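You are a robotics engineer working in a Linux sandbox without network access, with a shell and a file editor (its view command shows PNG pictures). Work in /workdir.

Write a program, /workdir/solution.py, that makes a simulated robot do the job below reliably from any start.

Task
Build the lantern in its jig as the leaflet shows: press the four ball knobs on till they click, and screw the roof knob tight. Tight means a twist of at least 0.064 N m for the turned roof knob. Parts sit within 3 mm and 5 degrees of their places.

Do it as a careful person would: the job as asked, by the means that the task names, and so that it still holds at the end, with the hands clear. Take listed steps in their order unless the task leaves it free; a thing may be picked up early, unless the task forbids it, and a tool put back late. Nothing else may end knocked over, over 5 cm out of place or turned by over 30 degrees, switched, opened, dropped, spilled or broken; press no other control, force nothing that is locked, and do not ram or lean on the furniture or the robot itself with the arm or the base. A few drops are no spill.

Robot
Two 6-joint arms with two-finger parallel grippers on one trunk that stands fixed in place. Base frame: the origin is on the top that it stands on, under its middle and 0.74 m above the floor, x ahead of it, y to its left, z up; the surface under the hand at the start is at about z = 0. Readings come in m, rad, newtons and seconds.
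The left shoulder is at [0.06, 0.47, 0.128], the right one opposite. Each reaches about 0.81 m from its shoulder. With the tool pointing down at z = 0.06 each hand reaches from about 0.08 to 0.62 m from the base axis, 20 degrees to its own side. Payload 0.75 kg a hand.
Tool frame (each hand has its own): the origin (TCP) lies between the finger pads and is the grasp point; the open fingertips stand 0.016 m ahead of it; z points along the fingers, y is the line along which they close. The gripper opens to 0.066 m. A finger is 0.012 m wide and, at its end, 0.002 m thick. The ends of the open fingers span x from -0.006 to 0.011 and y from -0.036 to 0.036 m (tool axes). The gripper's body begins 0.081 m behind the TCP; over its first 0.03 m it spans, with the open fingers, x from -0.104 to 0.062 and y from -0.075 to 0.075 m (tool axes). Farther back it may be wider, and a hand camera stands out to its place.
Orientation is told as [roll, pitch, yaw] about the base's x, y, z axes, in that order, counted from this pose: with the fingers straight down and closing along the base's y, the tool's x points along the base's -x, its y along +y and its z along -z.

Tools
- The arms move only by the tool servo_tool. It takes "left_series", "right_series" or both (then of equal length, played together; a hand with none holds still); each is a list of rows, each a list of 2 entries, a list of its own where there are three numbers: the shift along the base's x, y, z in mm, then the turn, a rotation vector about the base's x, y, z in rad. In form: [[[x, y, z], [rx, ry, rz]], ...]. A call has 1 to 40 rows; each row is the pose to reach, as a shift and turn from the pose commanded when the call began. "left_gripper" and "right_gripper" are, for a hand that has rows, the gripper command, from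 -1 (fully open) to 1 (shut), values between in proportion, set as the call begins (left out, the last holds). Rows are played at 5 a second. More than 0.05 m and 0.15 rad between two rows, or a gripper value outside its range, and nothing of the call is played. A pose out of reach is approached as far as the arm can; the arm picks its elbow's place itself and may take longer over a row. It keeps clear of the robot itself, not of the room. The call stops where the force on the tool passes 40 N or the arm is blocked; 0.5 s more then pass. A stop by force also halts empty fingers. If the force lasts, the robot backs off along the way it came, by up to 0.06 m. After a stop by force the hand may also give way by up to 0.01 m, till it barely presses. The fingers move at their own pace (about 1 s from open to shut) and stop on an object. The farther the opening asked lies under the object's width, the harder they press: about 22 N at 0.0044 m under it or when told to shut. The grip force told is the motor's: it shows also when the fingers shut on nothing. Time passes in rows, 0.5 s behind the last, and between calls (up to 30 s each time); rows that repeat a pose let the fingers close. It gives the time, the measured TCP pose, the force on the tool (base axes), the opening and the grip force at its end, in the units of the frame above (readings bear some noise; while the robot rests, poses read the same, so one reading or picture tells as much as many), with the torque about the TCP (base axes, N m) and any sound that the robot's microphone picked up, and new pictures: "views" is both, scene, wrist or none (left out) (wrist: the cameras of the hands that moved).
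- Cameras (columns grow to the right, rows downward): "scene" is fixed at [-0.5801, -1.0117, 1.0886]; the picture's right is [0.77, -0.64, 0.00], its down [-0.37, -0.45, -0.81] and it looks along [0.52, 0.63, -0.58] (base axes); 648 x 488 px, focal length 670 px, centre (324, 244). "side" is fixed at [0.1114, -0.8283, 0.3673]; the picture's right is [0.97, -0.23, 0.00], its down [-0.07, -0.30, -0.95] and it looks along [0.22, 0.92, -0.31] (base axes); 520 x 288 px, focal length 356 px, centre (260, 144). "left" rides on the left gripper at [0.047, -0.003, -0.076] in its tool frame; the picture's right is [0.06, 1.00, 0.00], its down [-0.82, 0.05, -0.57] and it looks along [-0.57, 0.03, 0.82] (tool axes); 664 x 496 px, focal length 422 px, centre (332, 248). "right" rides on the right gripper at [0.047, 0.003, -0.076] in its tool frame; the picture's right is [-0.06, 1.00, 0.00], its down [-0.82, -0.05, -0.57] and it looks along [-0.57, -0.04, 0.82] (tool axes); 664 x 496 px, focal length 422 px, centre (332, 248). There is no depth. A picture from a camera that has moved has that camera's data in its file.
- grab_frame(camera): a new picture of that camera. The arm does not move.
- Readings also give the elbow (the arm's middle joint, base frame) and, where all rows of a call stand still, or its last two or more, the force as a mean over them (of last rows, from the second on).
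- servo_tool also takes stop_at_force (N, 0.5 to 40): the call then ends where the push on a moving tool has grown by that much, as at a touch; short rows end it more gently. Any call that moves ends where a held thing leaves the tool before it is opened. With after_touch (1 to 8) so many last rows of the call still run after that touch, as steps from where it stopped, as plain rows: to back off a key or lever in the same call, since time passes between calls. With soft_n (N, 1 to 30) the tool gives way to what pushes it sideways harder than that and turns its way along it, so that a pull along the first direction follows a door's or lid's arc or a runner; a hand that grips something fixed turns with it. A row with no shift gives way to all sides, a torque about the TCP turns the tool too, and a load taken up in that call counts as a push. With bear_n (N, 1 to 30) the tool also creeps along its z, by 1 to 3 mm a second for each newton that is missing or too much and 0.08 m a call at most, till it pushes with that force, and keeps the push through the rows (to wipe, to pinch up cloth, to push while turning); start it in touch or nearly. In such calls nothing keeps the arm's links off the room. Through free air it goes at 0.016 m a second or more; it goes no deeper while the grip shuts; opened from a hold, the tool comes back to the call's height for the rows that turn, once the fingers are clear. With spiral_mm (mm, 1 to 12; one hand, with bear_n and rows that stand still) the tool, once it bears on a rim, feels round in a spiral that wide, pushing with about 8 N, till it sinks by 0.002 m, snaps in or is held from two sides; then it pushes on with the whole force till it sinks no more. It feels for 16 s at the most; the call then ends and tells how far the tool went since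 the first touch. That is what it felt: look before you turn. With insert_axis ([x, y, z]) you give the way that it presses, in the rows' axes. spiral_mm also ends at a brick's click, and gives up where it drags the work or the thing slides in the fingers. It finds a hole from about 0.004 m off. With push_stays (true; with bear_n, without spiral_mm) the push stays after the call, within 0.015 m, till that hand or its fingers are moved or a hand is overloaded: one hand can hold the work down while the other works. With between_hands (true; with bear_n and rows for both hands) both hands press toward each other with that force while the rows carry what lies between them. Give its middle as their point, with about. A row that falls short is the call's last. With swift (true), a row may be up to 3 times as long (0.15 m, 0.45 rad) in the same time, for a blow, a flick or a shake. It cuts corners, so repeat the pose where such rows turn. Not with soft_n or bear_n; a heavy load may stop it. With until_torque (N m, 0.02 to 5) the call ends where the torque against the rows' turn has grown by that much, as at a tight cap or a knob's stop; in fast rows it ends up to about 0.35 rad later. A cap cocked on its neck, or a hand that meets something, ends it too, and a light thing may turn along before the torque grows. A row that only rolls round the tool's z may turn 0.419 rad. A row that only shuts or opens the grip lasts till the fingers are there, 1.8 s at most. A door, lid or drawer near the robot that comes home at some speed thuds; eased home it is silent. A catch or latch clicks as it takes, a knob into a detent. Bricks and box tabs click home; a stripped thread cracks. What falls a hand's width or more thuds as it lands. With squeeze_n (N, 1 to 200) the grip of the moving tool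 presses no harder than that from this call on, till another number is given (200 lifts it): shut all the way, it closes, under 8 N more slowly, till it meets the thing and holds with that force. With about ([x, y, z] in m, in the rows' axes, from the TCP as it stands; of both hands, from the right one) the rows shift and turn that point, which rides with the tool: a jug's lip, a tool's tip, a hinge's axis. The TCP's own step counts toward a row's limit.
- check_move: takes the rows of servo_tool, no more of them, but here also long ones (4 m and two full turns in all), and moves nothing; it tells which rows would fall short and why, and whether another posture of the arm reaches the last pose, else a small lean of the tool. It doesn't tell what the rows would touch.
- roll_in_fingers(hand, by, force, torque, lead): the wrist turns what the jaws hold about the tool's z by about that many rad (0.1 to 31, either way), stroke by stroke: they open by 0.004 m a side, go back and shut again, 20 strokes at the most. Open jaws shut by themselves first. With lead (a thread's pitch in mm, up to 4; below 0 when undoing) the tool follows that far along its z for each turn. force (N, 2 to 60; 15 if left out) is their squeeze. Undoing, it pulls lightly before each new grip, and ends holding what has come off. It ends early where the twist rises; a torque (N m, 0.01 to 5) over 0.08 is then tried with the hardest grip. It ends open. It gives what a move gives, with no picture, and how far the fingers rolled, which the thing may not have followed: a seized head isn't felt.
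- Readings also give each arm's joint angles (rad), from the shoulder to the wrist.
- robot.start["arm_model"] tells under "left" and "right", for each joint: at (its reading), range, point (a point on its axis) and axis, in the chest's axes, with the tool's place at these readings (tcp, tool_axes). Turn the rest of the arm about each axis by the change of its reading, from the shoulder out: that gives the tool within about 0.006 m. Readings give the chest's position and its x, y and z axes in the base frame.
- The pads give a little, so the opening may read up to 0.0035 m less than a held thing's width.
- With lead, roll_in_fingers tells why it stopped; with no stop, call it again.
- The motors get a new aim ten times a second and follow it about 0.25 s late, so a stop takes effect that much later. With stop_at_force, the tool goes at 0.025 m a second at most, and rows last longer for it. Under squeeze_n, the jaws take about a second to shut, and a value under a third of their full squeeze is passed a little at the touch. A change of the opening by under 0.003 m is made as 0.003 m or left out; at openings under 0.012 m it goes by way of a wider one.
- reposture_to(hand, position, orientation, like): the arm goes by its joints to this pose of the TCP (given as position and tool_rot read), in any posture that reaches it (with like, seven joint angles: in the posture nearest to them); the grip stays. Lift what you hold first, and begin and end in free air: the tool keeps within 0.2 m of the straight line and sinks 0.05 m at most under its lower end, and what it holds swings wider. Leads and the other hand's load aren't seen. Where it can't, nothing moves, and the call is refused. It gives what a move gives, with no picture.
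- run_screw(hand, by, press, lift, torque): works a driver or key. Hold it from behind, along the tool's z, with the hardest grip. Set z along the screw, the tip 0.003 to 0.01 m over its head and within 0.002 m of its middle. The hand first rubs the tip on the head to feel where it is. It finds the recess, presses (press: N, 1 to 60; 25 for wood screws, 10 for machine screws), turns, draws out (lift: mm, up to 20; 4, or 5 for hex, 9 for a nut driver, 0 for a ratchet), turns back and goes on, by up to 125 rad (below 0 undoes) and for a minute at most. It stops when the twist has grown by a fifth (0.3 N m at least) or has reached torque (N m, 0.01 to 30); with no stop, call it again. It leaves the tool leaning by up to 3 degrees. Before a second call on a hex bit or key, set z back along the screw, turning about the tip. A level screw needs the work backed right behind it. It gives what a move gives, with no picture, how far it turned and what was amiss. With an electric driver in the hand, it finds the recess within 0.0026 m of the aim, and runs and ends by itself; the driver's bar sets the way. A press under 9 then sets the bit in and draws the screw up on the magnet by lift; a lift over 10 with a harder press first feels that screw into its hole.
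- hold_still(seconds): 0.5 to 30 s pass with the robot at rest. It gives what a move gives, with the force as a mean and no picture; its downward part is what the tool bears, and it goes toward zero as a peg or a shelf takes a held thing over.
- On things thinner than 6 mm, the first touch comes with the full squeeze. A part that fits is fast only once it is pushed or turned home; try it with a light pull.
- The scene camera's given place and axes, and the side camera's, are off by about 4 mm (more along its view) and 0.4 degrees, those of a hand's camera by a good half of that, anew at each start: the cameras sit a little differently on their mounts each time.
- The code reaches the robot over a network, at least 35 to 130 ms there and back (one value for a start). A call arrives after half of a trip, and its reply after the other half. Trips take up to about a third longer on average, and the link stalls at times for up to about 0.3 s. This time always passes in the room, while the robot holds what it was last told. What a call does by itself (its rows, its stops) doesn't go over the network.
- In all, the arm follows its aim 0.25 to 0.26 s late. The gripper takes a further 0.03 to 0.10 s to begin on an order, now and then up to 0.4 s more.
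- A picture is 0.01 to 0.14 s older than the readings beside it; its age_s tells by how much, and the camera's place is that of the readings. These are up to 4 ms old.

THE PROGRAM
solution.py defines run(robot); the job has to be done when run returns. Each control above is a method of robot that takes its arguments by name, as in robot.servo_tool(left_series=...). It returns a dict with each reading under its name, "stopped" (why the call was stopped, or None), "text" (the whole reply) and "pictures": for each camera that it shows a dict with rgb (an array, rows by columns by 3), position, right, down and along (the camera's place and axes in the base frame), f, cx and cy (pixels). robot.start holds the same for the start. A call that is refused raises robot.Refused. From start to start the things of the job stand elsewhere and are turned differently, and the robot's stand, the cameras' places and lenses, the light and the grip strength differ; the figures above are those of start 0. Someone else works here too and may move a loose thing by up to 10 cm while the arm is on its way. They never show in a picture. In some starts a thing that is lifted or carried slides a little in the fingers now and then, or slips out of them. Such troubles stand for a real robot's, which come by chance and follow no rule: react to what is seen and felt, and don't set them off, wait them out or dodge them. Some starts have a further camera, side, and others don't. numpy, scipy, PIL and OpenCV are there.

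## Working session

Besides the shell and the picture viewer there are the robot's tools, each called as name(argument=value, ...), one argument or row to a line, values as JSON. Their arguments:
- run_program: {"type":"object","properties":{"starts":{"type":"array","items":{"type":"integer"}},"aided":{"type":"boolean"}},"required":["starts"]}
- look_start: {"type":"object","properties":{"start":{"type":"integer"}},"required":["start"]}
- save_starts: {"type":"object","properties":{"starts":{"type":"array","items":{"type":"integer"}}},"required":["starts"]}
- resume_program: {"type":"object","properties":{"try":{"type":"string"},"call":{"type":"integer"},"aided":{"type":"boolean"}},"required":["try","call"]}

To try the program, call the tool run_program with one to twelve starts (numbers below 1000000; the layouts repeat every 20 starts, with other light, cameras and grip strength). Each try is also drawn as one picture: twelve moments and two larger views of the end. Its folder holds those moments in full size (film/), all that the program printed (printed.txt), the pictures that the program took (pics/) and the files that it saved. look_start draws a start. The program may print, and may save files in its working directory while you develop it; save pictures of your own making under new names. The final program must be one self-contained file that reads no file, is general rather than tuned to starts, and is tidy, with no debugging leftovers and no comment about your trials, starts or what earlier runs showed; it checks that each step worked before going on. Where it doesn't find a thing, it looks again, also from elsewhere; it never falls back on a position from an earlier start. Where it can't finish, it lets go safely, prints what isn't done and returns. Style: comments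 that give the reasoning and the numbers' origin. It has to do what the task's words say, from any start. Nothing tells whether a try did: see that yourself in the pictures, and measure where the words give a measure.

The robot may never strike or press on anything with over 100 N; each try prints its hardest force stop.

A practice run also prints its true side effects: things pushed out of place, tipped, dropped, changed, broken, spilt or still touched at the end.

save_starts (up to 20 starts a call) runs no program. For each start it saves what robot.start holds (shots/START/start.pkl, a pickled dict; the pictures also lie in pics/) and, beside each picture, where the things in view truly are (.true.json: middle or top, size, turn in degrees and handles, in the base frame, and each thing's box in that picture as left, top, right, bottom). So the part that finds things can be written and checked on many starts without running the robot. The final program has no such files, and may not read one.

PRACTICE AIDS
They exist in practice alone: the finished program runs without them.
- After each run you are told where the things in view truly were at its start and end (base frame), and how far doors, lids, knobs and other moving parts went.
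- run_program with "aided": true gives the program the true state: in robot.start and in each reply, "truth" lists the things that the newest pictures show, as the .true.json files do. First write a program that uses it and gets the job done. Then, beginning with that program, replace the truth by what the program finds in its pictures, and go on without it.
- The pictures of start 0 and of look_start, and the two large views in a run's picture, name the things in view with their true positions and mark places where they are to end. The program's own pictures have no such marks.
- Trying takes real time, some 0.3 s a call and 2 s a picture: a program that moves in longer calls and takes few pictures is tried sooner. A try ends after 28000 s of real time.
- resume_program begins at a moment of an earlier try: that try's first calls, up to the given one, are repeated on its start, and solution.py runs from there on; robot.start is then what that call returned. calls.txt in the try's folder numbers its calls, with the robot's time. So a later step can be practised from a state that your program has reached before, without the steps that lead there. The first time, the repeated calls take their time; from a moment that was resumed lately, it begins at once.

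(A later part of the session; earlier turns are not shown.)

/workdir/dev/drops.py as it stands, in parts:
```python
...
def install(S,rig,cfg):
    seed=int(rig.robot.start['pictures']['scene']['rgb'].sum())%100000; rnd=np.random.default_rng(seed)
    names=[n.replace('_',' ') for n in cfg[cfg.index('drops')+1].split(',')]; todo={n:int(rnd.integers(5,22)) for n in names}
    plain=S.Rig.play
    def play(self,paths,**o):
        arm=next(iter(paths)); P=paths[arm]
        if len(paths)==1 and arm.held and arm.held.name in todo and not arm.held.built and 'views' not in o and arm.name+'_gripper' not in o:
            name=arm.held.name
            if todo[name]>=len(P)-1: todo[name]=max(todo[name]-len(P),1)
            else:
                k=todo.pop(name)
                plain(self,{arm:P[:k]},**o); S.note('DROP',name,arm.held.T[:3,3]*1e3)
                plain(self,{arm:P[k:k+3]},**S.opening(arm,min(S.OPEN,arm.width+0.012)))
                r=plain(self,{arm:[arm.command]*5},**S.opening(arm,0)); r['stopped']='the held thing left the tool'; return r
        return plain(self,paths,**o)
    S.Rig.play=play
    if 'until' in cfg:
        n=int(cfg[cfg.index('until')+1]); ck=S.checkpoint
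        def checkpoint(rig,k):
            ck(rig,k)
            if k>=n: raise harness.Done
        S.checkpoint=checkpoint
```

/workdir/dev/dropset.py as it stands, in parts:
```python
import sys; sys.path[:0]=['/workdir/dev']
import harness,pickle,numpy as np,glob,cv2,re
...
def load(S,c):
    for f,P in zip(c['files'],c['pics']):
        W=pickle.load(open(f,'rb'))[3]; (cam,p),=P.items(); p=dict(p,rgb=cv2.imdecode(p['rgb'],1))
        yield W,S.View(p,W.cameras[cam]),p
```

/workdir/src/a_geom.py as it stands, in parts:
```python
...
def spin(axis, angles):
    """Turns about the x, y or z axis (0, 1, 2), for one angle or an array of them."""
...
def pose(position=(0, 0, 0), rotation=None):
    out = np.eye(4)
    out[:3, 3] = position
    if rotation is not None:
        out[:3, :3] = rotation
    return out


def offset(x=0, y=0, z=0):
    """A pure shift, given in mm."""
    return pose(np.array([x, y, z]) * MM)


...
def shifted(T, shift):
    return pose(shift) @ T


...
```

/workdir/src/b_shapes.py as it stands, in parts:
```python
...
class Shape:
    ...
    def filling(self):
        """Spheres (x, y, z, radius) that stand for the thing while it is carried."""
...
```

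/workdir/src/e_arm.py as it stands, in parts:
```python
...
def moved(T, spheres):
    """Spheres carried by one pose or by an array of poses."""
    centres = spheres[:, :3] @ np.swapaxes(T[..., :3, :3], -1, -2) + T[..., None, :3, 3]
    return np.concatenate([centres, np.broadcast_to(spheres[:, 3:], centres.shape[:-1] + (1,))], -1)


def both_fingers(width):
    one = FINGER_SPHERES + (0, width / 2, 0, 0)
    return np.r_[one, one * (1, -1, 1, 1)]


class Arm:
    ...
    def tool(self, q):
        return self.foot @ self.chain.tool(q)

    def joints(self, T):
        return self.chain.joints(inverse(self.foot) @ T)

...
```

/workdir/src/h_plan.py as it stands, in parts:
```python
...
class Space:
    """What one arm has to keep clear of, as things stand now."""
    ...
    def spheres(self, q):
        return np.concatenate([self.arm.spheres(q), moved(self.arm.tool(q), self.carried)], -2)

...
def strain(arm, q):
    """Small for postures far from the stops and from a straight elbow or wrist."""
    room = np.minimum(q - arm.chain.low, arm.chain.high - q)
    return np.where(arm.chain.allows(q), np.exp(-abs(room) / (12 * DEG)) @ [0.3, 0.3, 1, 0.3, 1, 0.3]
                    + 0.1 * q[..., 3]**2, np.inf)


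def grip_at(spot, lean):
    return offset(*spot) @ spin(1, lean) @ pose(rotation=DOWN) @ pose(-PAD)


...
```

```bash
cd /workdir/dev; export OMP_NUM_THREADS=1 OPENBLAS_NUM_THREADS=1; cat > /tmp/a.py <<'EOF'
import sys; sys.path.insert(0,'/workdir/dev')
from dropset import *
S=harness.load(); rnd=np.random.default_rng(0); DEG=S.DEG
W=pickle.load(open(f'/workdir/runs/020_start100/ck4.pkl','rb'))[1].world
part=[p for p in W.posts if not p.built][0]
for at in (.17,.1),(.47,.1),(.35,.42):
  for yaw in range(0,360,60):
    T=S.shifted(S.spin(2,yaw*DEG)@S.spin(0,90*DEG)@S.pose(-part.shape.centre),np.r_[at,.011]); part.put(T,S.STANDING); sp=S.Space(W,ignore=[part]); out=[]
    for arm in W.arms:
        grips=np.array([S.grip_at((0,0,94),l) for l in S.ALL_LEANS]); tools=T@S.spin(2,np.arange(4)*np.pi/2)@grips[:,None]
        q=arm.joints(np.array([tools,S.offset(z=35)@tools,tools@S.offset(z=-50)])); ok=np.isfinite(S.strain(arm,q).max(0))
        c=sp.gap(S.moved(arm.tool(q[0,ok]),S.both_fingers(.042))+(0,0,.002,0))*1e3; w=sp.gap(arm.spheres(q[0,ok]))*1e3
        out.append((ok.sum(),(c>1.5).sum(),(w>5).sum(),((c>1.5)&(w>5)).sum()))
    print(at,yaw,np.array(out).ravel())
print(part.shape.filling[:,3]*1e3)
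EOF
python3 /tmp/a.py
```

```text
(0.17, 0.1) 0 [58 22 18 18 52 15 11 11]
(0.17, 0.1) 60 [64 30 20 20 50 15  8  8]
(0.17, 0.1) 120 [88 31 23 23 30 14  9  9]
(0.17, 0.1) 180 [83 27 22 22 23  9  7  7]
(0.17, 0.1) 240 [88 35 24 24 36 14  8  8]
(0.17, 0.1) 300 [74 37 16 16 58 21  6  6]
(0.47, 0.1) 0 [35 17  2  2 29 11  4  4]
(0.47, 0.1) 60 [29 10  2  2  5  0  0  0]
(0.47, 0.1) 120 [43 19  1  1  2  2  0  0]
(0.47, 0.1) 180 [65  2  1  1  0  0  0  0]
(0.47, 0.1) 240 [55  0  1  0  8  0  0  0]
(0.47, 0.1) 300 [61 21  5  5 31  7  2  2]
(0.35, 0.42) 0 [76 25 14 14  0  0  0  0]
(0.35, 0.42) 60 [66 26 13 13  0  0  0  0]
(0.35, 0.42) 120 [68 32 23 23  0  0  0  0]
(0.35, 0.42) 180 [82 37 17 17  0  0  0  0]
(0.35, 0.42) 240 [83 27 20 20  0  0  0  0]
(0.35, 0.42) 300 [90 32 14 14  0  0  0  0]
[12.4775    12.4775    12.4775    12.4775    12.4775    12.4775
 12.4775     4.4432588  4.4432588  6.9        6.9      ]
```

```bash
cd /workdir; sed -i "s/for n in names}/for n in names if n!='ball knob' or seed%2 or len(names)<4}/" dev/drops.py; echo "0 drops candle,frame,ball_knob,roof,roof_knob until 18" > dev/cfg; rm -rf runs/017*; export OMP_NUM_THREADS=1; python3 dev/fake.py 0 | cut -c1-100
```

```text
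Setback: the roof knob does not get tight.
Setback: the roof knob does not get tight.
Setback: the roof knob does not get tight.
Setback: the roof knob does not get tight.
Setback: the roof knob does not get tight.
Not done: roof knob not tightened.
0 (320, 10) sim 4937 calls 1915 pics 736 cpu 67 can:l15/0.5 pos:r40/1.1 pos:l25/0.6 pos:l20/0.4 pos:
```

run_program(
  starts=[122,123,124,125,127,129,130,132,133,135],
  aided=true,
)

```text
start 122: the program ran to its end; ended at 1654 s after 787 calls; force stops 0; side effects: none; picture: runs/021_start122/film.png
truly, at the start (base frame, m): corner post middle [0.247, 0.165, 0.083], turned -90.0 degrees; cross panel middle [0.247, 0.285, 0.064], turned -90.0 degrees; corner post middle [0.309, 0.165, 0.083], turned -90.0 degrees; cross panel middle [0.309, 0.285, 0.064], turned -90.0 degrees; corner post middle [0.371, 0.165, 0.083], turned -90.0 degrees; cross panel middle [0.371, 0.285, 0.064], turned -90.0 degrees; corner post middle [0.433, 0.165, 0.083], turned -90.0 degrees; cross panel middle [0.433, 0.285, 0.064], turned -90.0 degrees; pillar candle middle [0.502, -0.079, 0.033], turned -147.0 degrees; square top frame middle [0.3, -0.19, 0.017], turned -90.0 degrees; tin roof middle [0.481, -0.262, 0.035], turned 74.0 degrees; ball knob middle [0.337, -0.422, 0.01], turned -8.0 degrees; ball knob middle [0.211, 0.033, 0.01], turned 1.0 degrees; ball knob middle [0.175, -0.314, 0.01], turned 85.0 degrees; ball knob middle [0.096, -0.036, 0.01], turned -155.0 degrees; turned roof knob middle [0.517, 0.066, 0.022], turned 132.0 degrees
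truly, at the end (base frame, m): corner post middle [0.376, -0.046, 0.089], turned -90.0 degrees; cross panel middle [0.263, 0.011, 0.085], turned -90.0 degrees; corner post middle [0.264, 0.067, 0.089], turned -90.0 degrees; cross panel middle [0.32, 0.067, 0.085], turned 0.0 degrees; corner post middle [0.376, 0.066, 0.089], turned -90.0 degrees; cross panel middle [0.375, 0.01, 0.085], turned -90.0 degrees; corner post middle [0.264, -0.046, 0.089], turned -90.0 degrees; cross panel middle [0.319, -0.046, 0.085], turned 0.0 degrees; pillar candle middle [0.32, 0.01, 0.052], turned -131.0 degrees; square top frame middle [0.32, 0.01, 0.151], turned 180.0 degrees; tin roof middle [0.319, 0.009, 0.183], turned 90.0 degrees; ball knob middle [0.264, -0.046, 0.166], turned -115.0 degrees; ball knob middle [0.264, 0.067, 0.166], turned -34.0 degrees; ball knob middle [0.376, -0.046, 0.166], turned -78.0 degrees; ball knob middle [0.376, 0.066, 0.166], turned -64.0 degrees; turned roof knob middle [0.319, 0.009, 0.236], turned -95.0 degrees
Setback with the candle: the right arm stopped: the held thing left the tool.
Setback with the frame: the right arm stopped: the held thing left the tool.
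Setback with the roof: the right arm stopped: the held thing left the tool.
Setback with the roof knob: the left arm stopped: the held thing left the tool.

start 123: the program ran to its end; ended at 1835 s after 851 calls; force stops 1, the hardest at 45 N; side effects: none; picture: runs/021_start123/film.png
truly, at the start (base frame, m): corner post middle [0.247, 0.215, 0.083], turned -90.0 degrees; cross panel middle [0.247, 0.335, 0.064], turned -90.0 degrees; corner post middle [0.309, 0.215, 0.083], turned -90.0 degrees; cross panel middle [0.309, 0.335, 0.064], turned -90.0 degrees; corner post middle [0.371, 0.215, 0.083], turned -90.0 degrees; cross panel middle [0.371, 0.335, 0.064], turned -90.0 degrees; corner post middle [0.433, 0.215, 0.083], turned -90.0 degrees; cross panel middle [0.433, 0.335, 0.064], turned -90.0 degrees; pillar candle middle [0.553, 0.396, 0.033], turned 173.0 degrees; square top frame middle [0.3, -0.14, 0.017], turned -90.0 degrees; tin roof middle [0.442, -0.202, 0.035], turned -176.0 degrees; ball knob middle [0.408, -0.285, 0.01], turned 109.0 degrees; ball knob middle [0.145, -0.016, 0.01], turned -25.0 degrees; ball knob middle [0.191, -0.176, 0.01], turned -7.0 degrees; ball knob middle [0.119, -0.18, 0.01], turned 116.0 degrees; turned roof knob middle [0.173, -0.082, 0.022], turned 149.0 degrees
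truly, at the end (base frame, m): corner post middle [0.376, 0.116, 0.089], turned -180.0 degrees; cross panel middle [0.264, 0.06, 0.085], turned 90.0 degrees; corner post middle [0.264, 0.116, 0.089], turned -180.0 degrees; cross panel middle [0.32, 0.116, 0.085], turned 0.0 degrees; corner post middle [0.264, 0.004, 0.089], turned -90.0 degrees; cross panel middle [0.376, 0.06, 0.085], turned -90.0 degrees; corner post middle [0.376, 0.004, 0.089], turned -90.0 degrees; cross panel middle [0.32, 0.004, 0.085], turned 1.0 degrees; pillar candle middle [0.32, 0.06, 0.052], turned 80.0 degrees; square top frame middle [0.32, 0.06, 0.151], turned -90.0 degrees; tin roof middle [0.32, 0.06, 0.183], turned -90.0 degrees; ball knob middle [0.264, 0.004, 0.166], turned 56.0 degrees; ball knob middle [0.264, 0.116, 0.166], turned 57.0 degrees; ball knob middle [0.376, 0.004, 0.166], turned -114.0 degrees; ball knob middle [0.376, 0.116, 0.166], turned 131.0 degrees; turned roof knob middle [0.32, 0.06, 0.236], turned 76.0 degrees
Setback with the candle: the left arm stopped: the held thing left the tool.
Setback with the frame: the left arm stopped: the held thing left the tool.
Setback with the roof: the right arm stopped: the held thing left the tool.
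Setback with the roof knob: the left arm stopped: the held thing left the tool.
Setback with the roof knob: the roof knob is not seen in the fingers.
Setback with the roof knob: the roof knob is not seen in the fingers.
Setback with the roof knob: the roof knob is not seen in the fingers.
Setback: the roof knob does not get into its place.
Setback with the roof knob: the roof knob has left the fingers.
Setback with the roof knob: it is 8.1 mm and 1 degrees off its place.

start 124: the program ran to its end; ended at 1905 s after 974 calls; force stops 0; side effects: none; picture: runs/021_start124/film.png
truly, at the start (base frame, m): corner post middle [0.247, 0.115, 0.083], turned -90.0 degrees; cross panel middle [0.247, 0.235, 0.064], turned -90.0 degrees; corner post middle [0.309, 0.115, 0.083], turned -90.0 degrees; cross panel middle [0.309, 0.235, 0.064], turned -90.0 degrees; corner post middle [0.371, 0.115, 0.083], turned -90.0 degrees; cross panel middle [0.371, 0.235, 0.064], turned -90.0 degrees; corner post middle [0.433, 0.115, 0.083], turned -90.0 degrees; cross panel middle [0.433, 0.235, 0.064], turned -90.0 degrees; pillar candle middle [0.384, 0.358, 0.033], turned -44.0 degrees; square top frame middle [0.3, -0.24, 0.017], turned -90.0 degrees; tin roof middle [0.473, -0.263, 0.035], turned 136.0 degrees; ball knob middle [0.19, -0.467, 0.01], turned 8.0 degrees; ball knob middle [0.18, -0.277, 0.01], turned -139.0 degrees; ball knob middle [0.456, -0.391, 0.01], turned -132.0 degrees; ball knob middle [0.243, -0.37, 0.01], turned -96.0 degrees; turned roof knob middle [0.473, -0.1, 0.022], turned -67.0 degrees
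truly, at the end (base frame, m): corner post middle [0.376, -0.095, 0.089], turned -90.0 degrees; cross panel middle [0.32, -0.096, 0.085], turned -180.0 degrees; corner post middle [0.264, -0.096, 0.089], turned -180.0 degrees; cross panel middle [0.263, -0.04, 0.085], turned -90.0 degrees; corner post middle [0.376, 0.017, 0.089], turned -90.0 degrees; cross panel middle [0.32, 0.016, 0.085], turned 0.0 degrees; corner post middle [0.264, 0.016, 0.089], turned -90.0 degrees; cross panel middle [0.376, -0.039, 0.085], turned -90.0 degrees; pillar candle middle [0.321, -0.041, 0.052], turned 11.0 degrees; square top frame middle [0.32, -0.04, 0.151], turned -180.0 degrees; tin roof middle [0.32, -0.039, 0.183], turned -90.0 degrees; ball knob middle [0.376, 0.017, 0.166], turned -96.0 degrees; ball knob middle [0.376, -0.095, 0.166], turned 22.0 degrees; ball knob middle [0.264, -0.096, 0.166], turned 13.0 degrees; ball knob middle [0.264, 0.016, 0.166], turned 85.0 degrees; turned roof knob middle [0.32, -0.039, 0.236], turned -159.0 degrees
Setback with the candle: the left arm stopped: the held thing left the tool.
Setback with the frame: the right arm stopped: the held thing left the tool.
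Setback with the ball knob: the right arm stopped: the held thing left the tool.
Setback with the roof: the right arm stopped: the held thing left the tool.
Setback with the roof knob: the right arm stopped: the held thing left the tool.

start 125: the program ran to its end; ended at 1507 s after 737 calls; force stops 0; side effects: none; picture: runs/021_start125/film.png
truly, at the start (base frame, m): corner post middle [0.197, 0.115, 0.083], turned -90.0 degrees; cross panel middle [0.197, 0.235, 0.064], turned -90.0 degrees; corner post middle [0.259, 0.115, 0.083], turned -90.0 degrees; cross panel middle [0.259, 0.235, 0.064], turned -90.0 degrees; corner post middle [0.321, 0.115, 0.083], turned -90.0 degrees; cross panel middle [0.321, 0.235, 0.064], turned -90.0 degrees; corner post middle [0.383, 0.115, 0.083], turned -90.0 degrees; cross panel middle [0.383, 0.235, 0.064], turned -90.0 degrees; pillar candle middle [0.079, -0.056, 0.033], turned -3.0 degrees; square top frame middle [0.25, -0.24, 0.017], turned -90.0 degrees; tin roof middle [0.517, -0.341, 0.035], turned 72.0 degrees; ball knob middle [0.13, -0.122, 0.01], turned 39.0 degrees; ball knob middle [0.175, -0.367, 0.01], turned -31.0 degrees; ball knob middle [0.446, -0.241, 0.01], turned 123.0 degrees; ball knob middle [0.385, -0.202, 0.01], turned 72.0 degrees; turned roof knob middle [0.439, -0.087, 0.022], turned -15.0 degrees
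truly, at the end (base frame, m): corner post middle [0.326, -0.096, 0.089], turned -90.0 degrees; cross panel middle [0.27, -0.096, 0.085], turned 180.0 degrees; corner post middle [0.214, -0.096, 0.089], turned 180.0 degrees; cross panel middle [0.213, -0.04, 0.085], turned -90.0 degrees; corner post middle [0.326, 0.016, 0.089], turned -180.0 degrees; cross panel middle [0.326, -0.04, 0.085], turned -90.0 degrees; corner post middle [0.214, 0.016, 0.089], turned -90.0 degrees; cross panel middle [0.27, 0.016, 0.085], turned 0.0 degrees; pillar candle middle [0.27, -0.04, 0.052], turned -174.0 degrees; square top frame middle [0.27, -0.04, 0.151], turned 180.0 degrees; tin roof middle [0.27, -0.04, 0.183], turned 89.0 degrees; ball knob middle [0.326, 0.016, 0.166], turned 40.0 degrees; ball knob middle [0.214, 0.016, 0.166], turned -142.0 degrees; ball knob middle [0.326, -0.096, 0.166], turned -111.0 degrees; ball knob middle [0.214, -0.096, 0.166], turned -143.0 degrees; turned roof knob middle [0.27, -0.04, 0.236], turned -59.0 degrees
Setback with the candle: the right arm stopped: the held thing left the tool.
Setback with the frame: the right arm stopped: the held thing left the tool.
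Setback with the roof: the right arm stopped: the held thing left the tool.
Setback with the roof knob: the right arm stopped: the held thing left the tool.

start 127: the program ran to its end; ended at 1754 s after 838 calls; force stops 0; side effects: none; picture: runs/021_start127/film.png
truly, at the start (base frame, m): corner post middle [0.247, 0.165, 0.083], turned -90.0 degrees; cross panel middle [0.247, 0.285, 0.064], turned -90.0 degrees; corner post middle [0.309, 0.165, 0.083], turned -90.0 degrees; cross panel middle [0.309, 0.285, 0.064], turned -90.0 degrees; corner post middle [0.371, 0.165, 0.083], turned -90.0 degrees; cross panel middle [0.371, 0.285, 0.064], turned -90.0 degrees; corner post middle [0.433, 0.165, 0.083], turned -90.0 degrees; cross panel middle [0.433, 0.285, 0.064], turned -90.0 degrees; pillar candle middle [0.598, 0.333, 0.033], turned -3.0 degrees; square top frame middle [0.3, -0.19, 0.017], turned -90.0 degrees; tin roof middle [0.454, -0.159, 0.035], turned -14.0 degrees; ball knob middle [0.504, -0.277, 0.01], turned 75.0 degrees; ball knob middle [0.429, -0.391, 0.01], turned 110.0 degrees; ball knob middle [0.053, -0.322, 0.01], turned -19.0 degrees; ball knob middle [0.289, -0.31, 0.01], turned -66.0 degrees; turned roof knob middle [0.434, -0.333, 0.022], turned 15.0 degrees
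truly, at the end (base frame, m): corner post middle [0.376, -0.046, 0.089], turned -90.0 degrees; cross panel middle [0.264, 0.01, 0.085], turned -90.0 degrees; corner post middle [0.264, 0.066, 0.089], turned -90.0 degrees; cross panel middle [0.32, 0.067, 0.085], turned 0.0 degrees; corner post middle [0.376, 0.066, 0.089], turned -90.0 degrees; cross panel middle [0.376, 0.01, 0.085], turned -90.0 degrees; corner post middle [0.264, -0.046, 0.089], turned -90.0 degrees; cross panel middle [0.32, -0.046, 0.085], turned 0.0 degrees; pillar candle middle [0.32, 0.01, 0.052], turned 7.0 degrees; square top frame middle [0.32, 0.01, 0.151], turned -180.0 degrees; tin roof middle [0.319, 0.009, 0.183], turned 90.0 degrees; ball knob middle [0.376, -0.046, 0.166], turned 21.0 degrees; ball knob middle [0.264, -0.046, 0.166], turned 55.0 degrees; ball knob middle [0.264, 0.066, 0.166], turned 179.0 degrees; ball knob middle [0.376, 0.066, 0.166], turned 112.0 degrees; turned roof knob middle [0.319, 0.009, 0.236], turned -134.0 degrees
Setback with the candle: the left arm stopped: the held thing left the tool.
Setback with the frame: the right arm stopped: the held thing left the tool.
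Setback with the ball knob: the right arm stopped: the held thing left the tool.
Setback: a ball knob is nowhere to be seen.
Setback with the roof: the right arm stopped: the held thing left the tool.
Setback with the roof knob: the right arm stopped: the held thing left the tool.

start 129: the program ran to its end; ended at 1551 s after 805 calls; force stops 0; side effects: none; picture: runs/021_start129/film.png
truly, at the start (base frame, m): corner post middle [0.247, 0.115, 0.083], turned -90.0 degrees; cross panel middle [0.247, 0.235, 0.064], turned -90.0 degrees; corner post middle [0.309, 0.115, 0.083], turned -90.0 degrees; cross panel middle [0.309, 0.235, 0.064], turned -90.0 degrees; corner post middle [0.371, 0.115, 0.083], turned -90.0 degrees; cross panel middle [0.371, 0.235, 0.064], turned -90.0 degrees; corner post middle [0.433, 0.115, 0.083], turned -90.0 degrees; cross panel middle [0.433, 0.235, 0.064], turned -90.0 degrees; pillar candle middle [0.501, -0.129, 0.033], turned -178.0 degrees; square top frame middle [0.3, -0.24, 0.017], turned -90.0 degrees; tin roof middle [0.54, -0.347, 0.035], turned -85.0 degrees; ball knob middle [0.467, -0.244, 0.01], turned -51.0 degrees; ball knob middle [0.336, -0.365, 0.01], turned -86.0 degrees; ball knob middle [0.229, -0.376, 0.01], turned -46.0 degrees; ball knob middle [0.425, -0.374, 0.01], turned -132.0 degrees; turned roof knob middle [0.168, -0.092, 0.022], turned 5.0 degrees
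truly, at the end (base frame, m): corner post middle [0.376, -0.096, 0.089], turned -90.0 degrees; cross panel middle [0.32, -0.096, 0.085], turned -180.0 degrees; corner post middle [0.264, -0.096, 0.089], turned -180.0 degrees; cross panel middle [0.264, -0.04, 0.085], turned -90.0 degrees; corner post middle [0.376, 0.016, 0.089], turned -90.0 degrees; cross panel middle [0.32, 0.016, 0.085], turned 0.0 degrees; corner post middle [0.264, 0.016, 0.089], turned -90.0 degrees; cross panel middle [0.376, -0.04, 0.085], turned -90.0 degrees; pillar candle middle [0.32, -0.039, 0.052], turned -158.0 degrees; square top frame middle [0.32, -0.04, 0.151], turned -180.0 degrees; tin roof middle [0.32, -0.039, 0.183], turned -90.0 degrees; ball knob middle [0.376, -0.096, 0.166], turned 56.0 degrees; ball knob middle [0.264, -0.096, 0.166], turned 94.0 degrees; ball knob middle [0.264, 0.016, 0.166], turned -170.0 degrees; ball knob middle [0.376, 0.016, 0.166], turned -8.0 degrees; turned roof knob middle [0.32, -0.039, 0.236], turned 104.0 degrees
Setback with the candle: the right arm stopped: the held thing left the tool.
Setback with the frame: the right arm stopped: the held thing left the tool.
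Setback with the ball knob: the right arm stopped: the held thing left the tool.
Setback with the roof: the right arm stopped: the held thing left the tool.
Setback with the roof knob: the right arm stopped: the held thing left the tool.

start 130: the program ran to its end; ended at 1578 s after 776 calls; force stops 0; side effects: none; picture: runs/021_start130/film.png
truly, at the start (base frame, m): corner post middle [0.247, 0.165, 0.083], turned -90.0 degrees; cross panel middle [0.247, 0.285, 0.064], turned -90.0 degrees; corner post middle [0.309, 0.165, 0.083], turned -90.0 degrees; cross panel middle [0.309, 0.285, 0.064], turned -90.0 degrees; corner post middle [0.371, 0.165, 0.083], turned -90.0 degrees; cross panel middle [0.371, 0.285, 0.064], turned -90.0 degrees; corner post middle [0.433, 0.165, 0.083], turned -90.0 degrees; cross panel middle [0.433, 0.285, 0.064], turned -90.0 degrees; pillar candle middle [0.47, 0.047, 0.033], turned 28.0 degrees; square top frame middle [0.3, -0.19, 0.017], turned -90.0 degrees; tin roof middle [0.458, -0.198, 0.035], turned -102.0 degrees; ball knob middle [0.4, -0.377, 0.01], turned 99.0 degrees; ball knob middle [0.49, -0.098, 0.01], turned -132.0 degrees; ball knob middle [0.32, -0.336, 0.01], turned -49.0 degrees; ball knob middle [0.156, -0.288, 0.01], turned -160.0 degrees; turned roof knob middle [0.59, -0.251, 0.022], turned 124.0 degrees
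truly, at the end (base frame, m): corner post middle [0.375, -0.046, 0.089], turned -90.0 degrees; cross panel middle [0.263, 0.01, 0.085], turned -90.0 degrees; corner post middle [0.263, 0.066, 0.089], turned -90.0 degrees; cross panel middle [0.319, 0.067, 0.085], turned 0.0 degrees; corner post middle [0.375, 0.066, 0.089], turned -90.0 degrees; cross panel middle [0.319, -0.046, 0.085], turned 0.0 degrees; corner post middle [0.263, -0.046, 0.089], turned -90.0 degrees; cross panel middle [0.376, 0.009, 0.085], turned -90.0 degrees; pillar candle middle [0.32, 0.009, 0.052], turned -8.0 degrees; square top frame middle [0.319, 0.01, 0.151], turned -90.0 degrees; tin roof middle [0.318, 0.009, 0.183], turned 0.0 degrees; ball knob middle [0.375, 0.066, 0.166], turned -136.0 degrees; ball knob middle [0.375, -0.046, 0.166], turned -96.0 degrees; ball knob middle [0.263, -0.046, 0.166], turned 149.0 degrees; ball knob middle [0.263, 0.066, 0.166], turned 76.0 degrees; turned roof knob middle [0.318, 0.009, 0.236], turned 48.0 degrees
Setback with the candle: the left arm stopped: the held thing left the tool.
Setback with the frame: the right arm stopped: the held thing left the tool.
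Setback with the roof: the right arm stopped: the held thing left the tool.
Setback with the roof knob: the right arm stopped: the held thing left the tool.

start 132: the program ran to its end; ended at 814 s after 378 calls; force stops 0; side effects: none; picture: runs/021_start132/film.png
truly, at the start (base frame, m): corner post middle [0.197, 0.265, 0.083], turned -90.0 degrees; cross panel middle [0.197, 0.385, 0.064], turned -90.0 degrees; corner post middle [0.259, 0.265, 0.083], turned -90.0 degrees; cross panel middle [0.259, 0.385, 0.064], turned -90.0 degrees; corner post middle [0.321, 0.265, 0.083], turned -90.0 degrees; cross panel middle [0.321, 0.385, 0.064], turned -90.0 degrees; corner post middle [0.383, 0.265, 0.083], turned -90.0 degrees; cross panel middle [0.383, 0.385, 0.064], turned -90.0 degrees; pillar candle middle [0.374, 0.518, 0.033], turned 51.0 degrees; square top frame middle [0.25, -0.09, 0.017], turned -90.0 degrees; tin roof middle [0.385, -0.278, 0.035], turned -161.0 degrees; ball knob middle [0.201, -0.256, 0.01], turned -18.0 degrees; ball knob middle [0.113, -0.044, 0.01], turned -123.0 degrees; ball knob middle [0.136, 0.032, 0.01], turned -90.0 degrees; ball knob middle [0.454, -0.067, 0.01], turned -29.0 degrees; turned roof knob middle [0.46, 0.117, 0.022], turned -141.0 degrees
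truly, at the end (base frame, m): corner post middle [0.326, 0.166, 0.089], turned 180.0 degrees; cross panel middle [0.27, 0.166, 0.085], turned -180.0 degrees; corner post middle [0.214, 0.166, 0.089], turned -90.0 degrees; cross panel middle [0.214, 0.109, 0.085], turned -90.0 degrees; corner post middle [0.214, 0.054, 0.089], turned -91.0 degrees; cross panel middle [0.326, 0.11, 0.085], turned -90.0 degrees; corner post middle [0.326, 0.054, 0.089], turned -90.0 degrees; cross panel middle [0.27, 0.053, 0.085], turned 0.0 degrees; pillar candle middle [0.27, 0.109, 0.052], turned 162.0 degrees; square top frame middle [0.442, -0.064, 0.005], turned -169.0 degrees; tin roof middle [0.385, -0.278, 0.035], turned -161.0 degrees; ball knob middle [0.201, -0.256, 0.01], turned -18.0 degrees; ball knob middle [0.113, -0.044, 0.01], turned -123.0 degrees; ball knob middle [0.136, 0.032, 0.01], turned -90.0 degrees; ball knob middle [0.454, -0.067, 0.01], turned -29.0 degrees; turned roof knob middle [0.46, 0.117, 0.022], turned -141.0 degrees
Setback with the candle: the left arm stopped: the held thing left the tool.
Setback with the frame: the left arm stopped: the held thing left the tool.
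Setback with the frame: no hand reaches both the frame and its place.
Setback with the frame: no hand reaches both the frame and its place.
Setback with the frame: no hand reaches both the frame and its place.
Setback: the frame does not get into its place.
Setback with the frame: no hand reaches both the frame and its place.
Setback with the frame: no hand reaches both the frame and its place.
Setback with the frame: no hand reaches both the frame and its place.
Setback with the frame: no hand reaches both the frame and its place.
Setback: the frame does not get into its place.
Setback with the frame: no hand reaches both the frame and its place.
Setback with the frame: no hand reaches both the frame and its place.
Setback with the frame: no hand reaches both the frame and its place.
Setback with the frame: no hand reaches both the frame and its place.
Setback: the frame does not get into its place.
Setback with the frame: no hand reaches both the frame and its place.
Setback with the frame: no hand reaches both the frame and its place.
Setback with the frame: no hand reaches both the frame and its place.
Setback with the frame: no hand reaches both the frame and its place.
Setback: the frame does not get into its place.
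Setback with the frame: no hand reaches both the frame and its place.
Setback with the frame: no hand reaches both the frame and its place.
Setback with the frame: no hand reaches both the frame and its place.
Setback with the frame: no hand reaches both the frame and its place.
Setback: the frame does not get into its place.
Not done: 1 x frame not built in, 4 x ball knob not built in, 1 x roof not built in, 1 x roof knob not built in, roof knob not tightened.

start 133: the program ran to its end; ended at 1785 s after 824 calls; force stops 0; side effects: none; picture: runs/021_start133/film.png
truly, at the start (base frame, m): corner post middle [0.247, 0.115, 0.083], turned -90.0 degrees; cross panel middle [0.247, 0.235, 0.064], turned -90.0 degrees; corner post middle [0.309, 0.115, 0.083], turned -90.0 degrees; cross panel middle [0.309, 0.235, 0.064], turned -90.0 degrees; corner post middle [0.371, 0.115, 0.083], turned -90.0 degrees; cross panel middle [0.371, 0.235, 0.064], turned -90.0 degrees; corner post middle [0.433, 0.115, 0.083], turned -90.0 degrees; cross panel middle [0.433, 0.235, 0.064], turned -90.0 degrees; pillar candle middle [0.499, 0.048, 0.033], turned -81.0 degrees; square top frame middle [0.3, -0.24, 0.017], turned -90.0 degrees; tin roof middle [0.536, -0.371, 0.035], turned 81.0 degrees; ball knob middle [0.179, -0.27, 0.01], turned -117.0 degrees; ball knob middle [0.089, -0.262, 0.01], turned 54.0 degrees; ball knob middle [0.52, -0.258, 0.01], turned -91.0 degrees; ball knob middle [0.485, -0.13, 0.01], turned 121.0 degrees; turned roof knob middle [0.185, -0.133, 0.022], turned 129.0 degrees
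truly, at the end (base frame, m): corner post middle [0.376, -0.096, 0.089], turned -90.0 degrees; cross panel middle [0.32, -0.096, 0.085], turned -180.0 degrees; corner post middle [0.264, -0.097, 0.089], turned -180.0 degrees; cross panel middle [0.263, -0.041, 0.085], turned -90.0 degrees; corner post middle [0.375, 0.016, 0.089], turned -89.0 degrees; cross panel middle [0.319, 0.016, 0.085], turned 0.0 degrees; corner post middle [0.263, 0.016, 0.089], turned -89.0 degrees; cross panel middle [0.375, -0.04, 0.085], turned -90.0 degrees; pillar candle middle [0.319, -0.04, 0.052], turned -36.0 degrees; square top frame middle [0.319, -0.04, 0.151], turned -179.0 degrees; tin roof middle [0.318, -0.041, 0.183], turned -179.0 degrees; ball knob middle [0.263, 0.016, 0.166], turned 64.0 degrees; ball knob middle [0.375, 0.016, 0.166], turned 153.0 degrees; ball knob middle [0.376, -0.096, 0.166], turned -1.0 degrees; ball knob middle [0.264, -0.097, 0.166], turned 158.0 degrees; turned roof knob middle [0.318, -0.041, 0.236], turned 91.0 degrees
Setback with the candle: the right arm stopped: the held thing left the tool.
Setback with the frame: the right arm stopped: the held thing left the tool.
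Setback with the ball knob: the right arm stopped: the held thing left the tool.
Setback with the roof: the right arm stopped: the held thing left the tool.
Setback with the roof knob: the right arm stopped: the held thing left the tool.

start 135: the program ran to its end; ended at 3921 s after 2240 calls; force stops 0; side effects: none; picture: runs/021_start135/film.png
truly, at the start (base frame, m): corner post middle [0.247, 0.215, 0.083], turned -90.0 degrees; cross panel middle [0.247, 0.335, 0.064], turned -90.0 degrees; corner post middle [0.309, 0.215, 0.083], turned -90.0 degrees; cross panel middle [0.309, 0.335, 0.064], turned -90.0 degrees; corner post middle [0.371, 0.215, 0.083], turned -90.0 degrees; cross panel middle [0.371, 0.335, 0.064], turned -90.0 degrees; corner post middle [0.433, 0.215, 0.083], turned -90.0 degrees; cross panel middle [0.433, 0.335, 0.064], turned -90.0 degrees; pillar candle middle [0.507, -0.034, 0.033], turned -78.0 degrees; square top frame middle [0.3, -0.14, 0.017], turned -90.0 degrees; tin roof middle [0.47, -0.211, 0.035], turned -80.0 degrees; ball knob middle [0.183, 0.09, 0.01], turned 145.0 degrees; ball knob middle [0.391, -0.299, 0.01], turned 134.0 degrees; ball knob middle [0.431, -0.052, 0.01], turned -54.0 degrees; ball knob middle [0.273, -0.376, 0.01], turned 101.0 degrees; turned roof knob middle [0.467, 0.119, 0.022], turned 108.0 degrees
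truly, at the end (base frame, m): corner post middle [0.376, 0.003, 0.089], turned 180.0 degrees; cross panel middle [0.264, 0.059, 0.085], turned -90.0 degrees; corner post middle [0.264, 0.116, 0.089], turned -91.0 degrees; cross panel middle [0.32, 0.116, 0.085], turned -1.0 degrees; corner post middle [0.376, 0.115, 0.089], turned -90.0 degrees; cross panel middle [0.376, 0.058, 0.085], turned -90.0 degrees; corner post middle [0.264, 0.003, 0.089], turned -90.0 degrees; cross panel middle [0.32, 0.003, 0.085], turned 0.0 degrees; pillar candle middle [0.32, 0.06, 0.052], turned -46.0 degrees; square top frame middle [0.32, 0.059, 0.151], turned -90.0 degrees; tin roof middle [0.47, -0.211, 0.035], turned -80.0 degrees; ball knob middle [0.183, 0.09, 0.01], turned 145.0 degrees; ball knob middle [0.244, -0.1, 0.011], turned -96.0 degrees; ball knob middle [0.431, -0.052, 0.01], turned -54.0 degrees; ball knob middle [0.273, -0.376, 0.01], turned 101.0 degrees; turned roof knob middle [0.467, 0.119, 0.022], turned 108.0 degrees
Setback with the candle: the right arm stopped: the held thing left the tool.
Setback with the frame: the left arm stopped: the held thing left the tool.
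Setback with the ball knob: the right arm stopped: the held thing left the tool.
Setback with the ball knob: the right arm stopped: stopped in row 6 (right hand): the held thing left the tool; the commanded pose is now the measured one.
Setback with the ball knob: the ball knob does not go in.
Setback with the ball knob: the ball knob does not go in.
Setback: the ball knob does not get into its place.
Setback with the ball knob: the ball knob does not go in.
Setback with the ball knob: the ball knob does not go in.
Setback with the ball knob: the ball knob does not go in.
Setback with the ball knob: the ball knob does not go in.
Setback: the ball knob does not get into its place.
Setback with the ball knob: the ball knob does not go in.
Setback with the ball knob: the ball knob does not go in.
Setback with the ball knob: the ball knob does not go in.
Setback with the ball knob: the ball knob does not go in.
Setback: the ball knob does not get into its place.
Setback with the ball knob: the ball knob does not go in.
Setback with the ball knob: the ball knob does not go in.
Setback with the ball knob: the ball knob does not go in.
Setback with the ball knob: the ball knob does not go in.
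Setback: the ball knob does not get into its place.
Setback with the ball knob: the ball knob does not go in.
Setback with the ball knob: the ball knob does not go in.
Setback with the ball knob: the ball knob does not go in.
Setback with the ball knob: the ball knob does not go in.
Setback: the ball knob does not get into its place.
Not done: 4 x ball knob not built in, 1 x roof not built in, 1 x roof knob not built in, roof knob not tightened.
```

```bash
cd /workdir; ls; cat dev/cfg; wc -l src/*; ls runs; grep -E "MISHAP|FAIL|SEARCH|LIES|TOP|HALT|DROP" runs/021*132*/log.txt | head -60
```

```text
bak
dev
pics
runs
shots
solution.py
src
start0
v
0 drops candle,frame,ball_knob,roof,roof_knob until 18
      0 src/__pycache__
    108 src/a_geom.py
    303 src/b_shapes.py
    328 src/c_vision.py
     75 src/d_chain.py
    170 src/e_arm.py
    186 src/f_world.py
    231 src/g_find.py
    247 src/h_plan.py
    141 src/i_rig.py
     57 src/j_joints.py
    207 src/k_look.py
    500 src/l_task.py
   2553 total
002_start2
018_start40
018_start44
018_start46
018_start60
018_start61
018_start62
018_start63
018_start64
018_start65
018_start66
018_start68
018_start72
019_start80
019_start81
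019_start82
019_start83
019_start84
019_start85
019_start86
019_start87
019_start89
019_start90
019_start93
019_start95
020_start100
020_start101
020_start103
020_start104
020_start105
020_start106
020_start108
020_start111
020_start114
020_start116
020_start117
020_start119
021_start122
021_start123
021_start124
021_start125
021_start127
021_start129
021_start130
021_start132
021_start133
021_start135
26/58 DROP candle [379.3 516.9  68.5]
28/62 MISHAP the left arm stopped: the held thing left the tool
32/71 SEARCH candle
34/75 LIES candle [366.8 515.5  31.3] tilt 4
41/92 LIES candle [445.9 511.5  32.0] tilt 0
45/99 TOP candle [445.5 511.5  32.6] [-0.0 -0.0 10.0]
351/732 DROP frame [277.8 -14.8 205.5]
353/735 MISHAP the left arm stopped: the held thing left the tool
357/746 SEARCH frame
373/796 LIES frame [444.1 -67.9   2.0] tilt 0
376/806 TOP frame [442.3 -66.2   4.8] [ 0.0  0.0 10.0]
376/806 MISHAP no hand reaches both the frame and its place
376/806 MISHAP no hand reaches both the frame and its place
376/806 MISHAP no hand reaches both the frame and its place
376/806 FAIL the frame does not get into its place
378/814 MISHAP no hand reaches both the frame and its place
378/814 MISHAP no hand reaches both the frame and its place
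378/814 MISHAP no hand reaches both the frame and its place
378/814 MISHAP no hand reaches both the frame and its place
378/814 FAIL the frame does not get into its place
378/814 MISHAP no hand reaches both the frame and its place
378/814 MISHAP no hand reaches both the frame and its place
378/814 MISHAP no hand reaches both the frame and its place
378/814 MISHAP no hand reaches both the frame and its place
378/814 FAIL the frame does not get into its place
378/814 MISHAP no hand reaches both the frame and its place
378/814 MISHAP no hand reaches both the frame and its place
378/814 MISHAP no hand reaches both the frame and its place
378/814 MISHAP no hand reaches both the frame and its place
378/814 FAIL the frame does not get into its place
378/814 MISHAP no hand reaches both the frame and its place
378/814 MISHAP no hand reaches both the frame and its place
378/814 MISHAP no hand reaches both the frame and its place
378/814 MISHAP no hand reaches both the frame and its place
378/814 FAIL the frame does not get into its placewc: src/__pycache__: Is a directory
```

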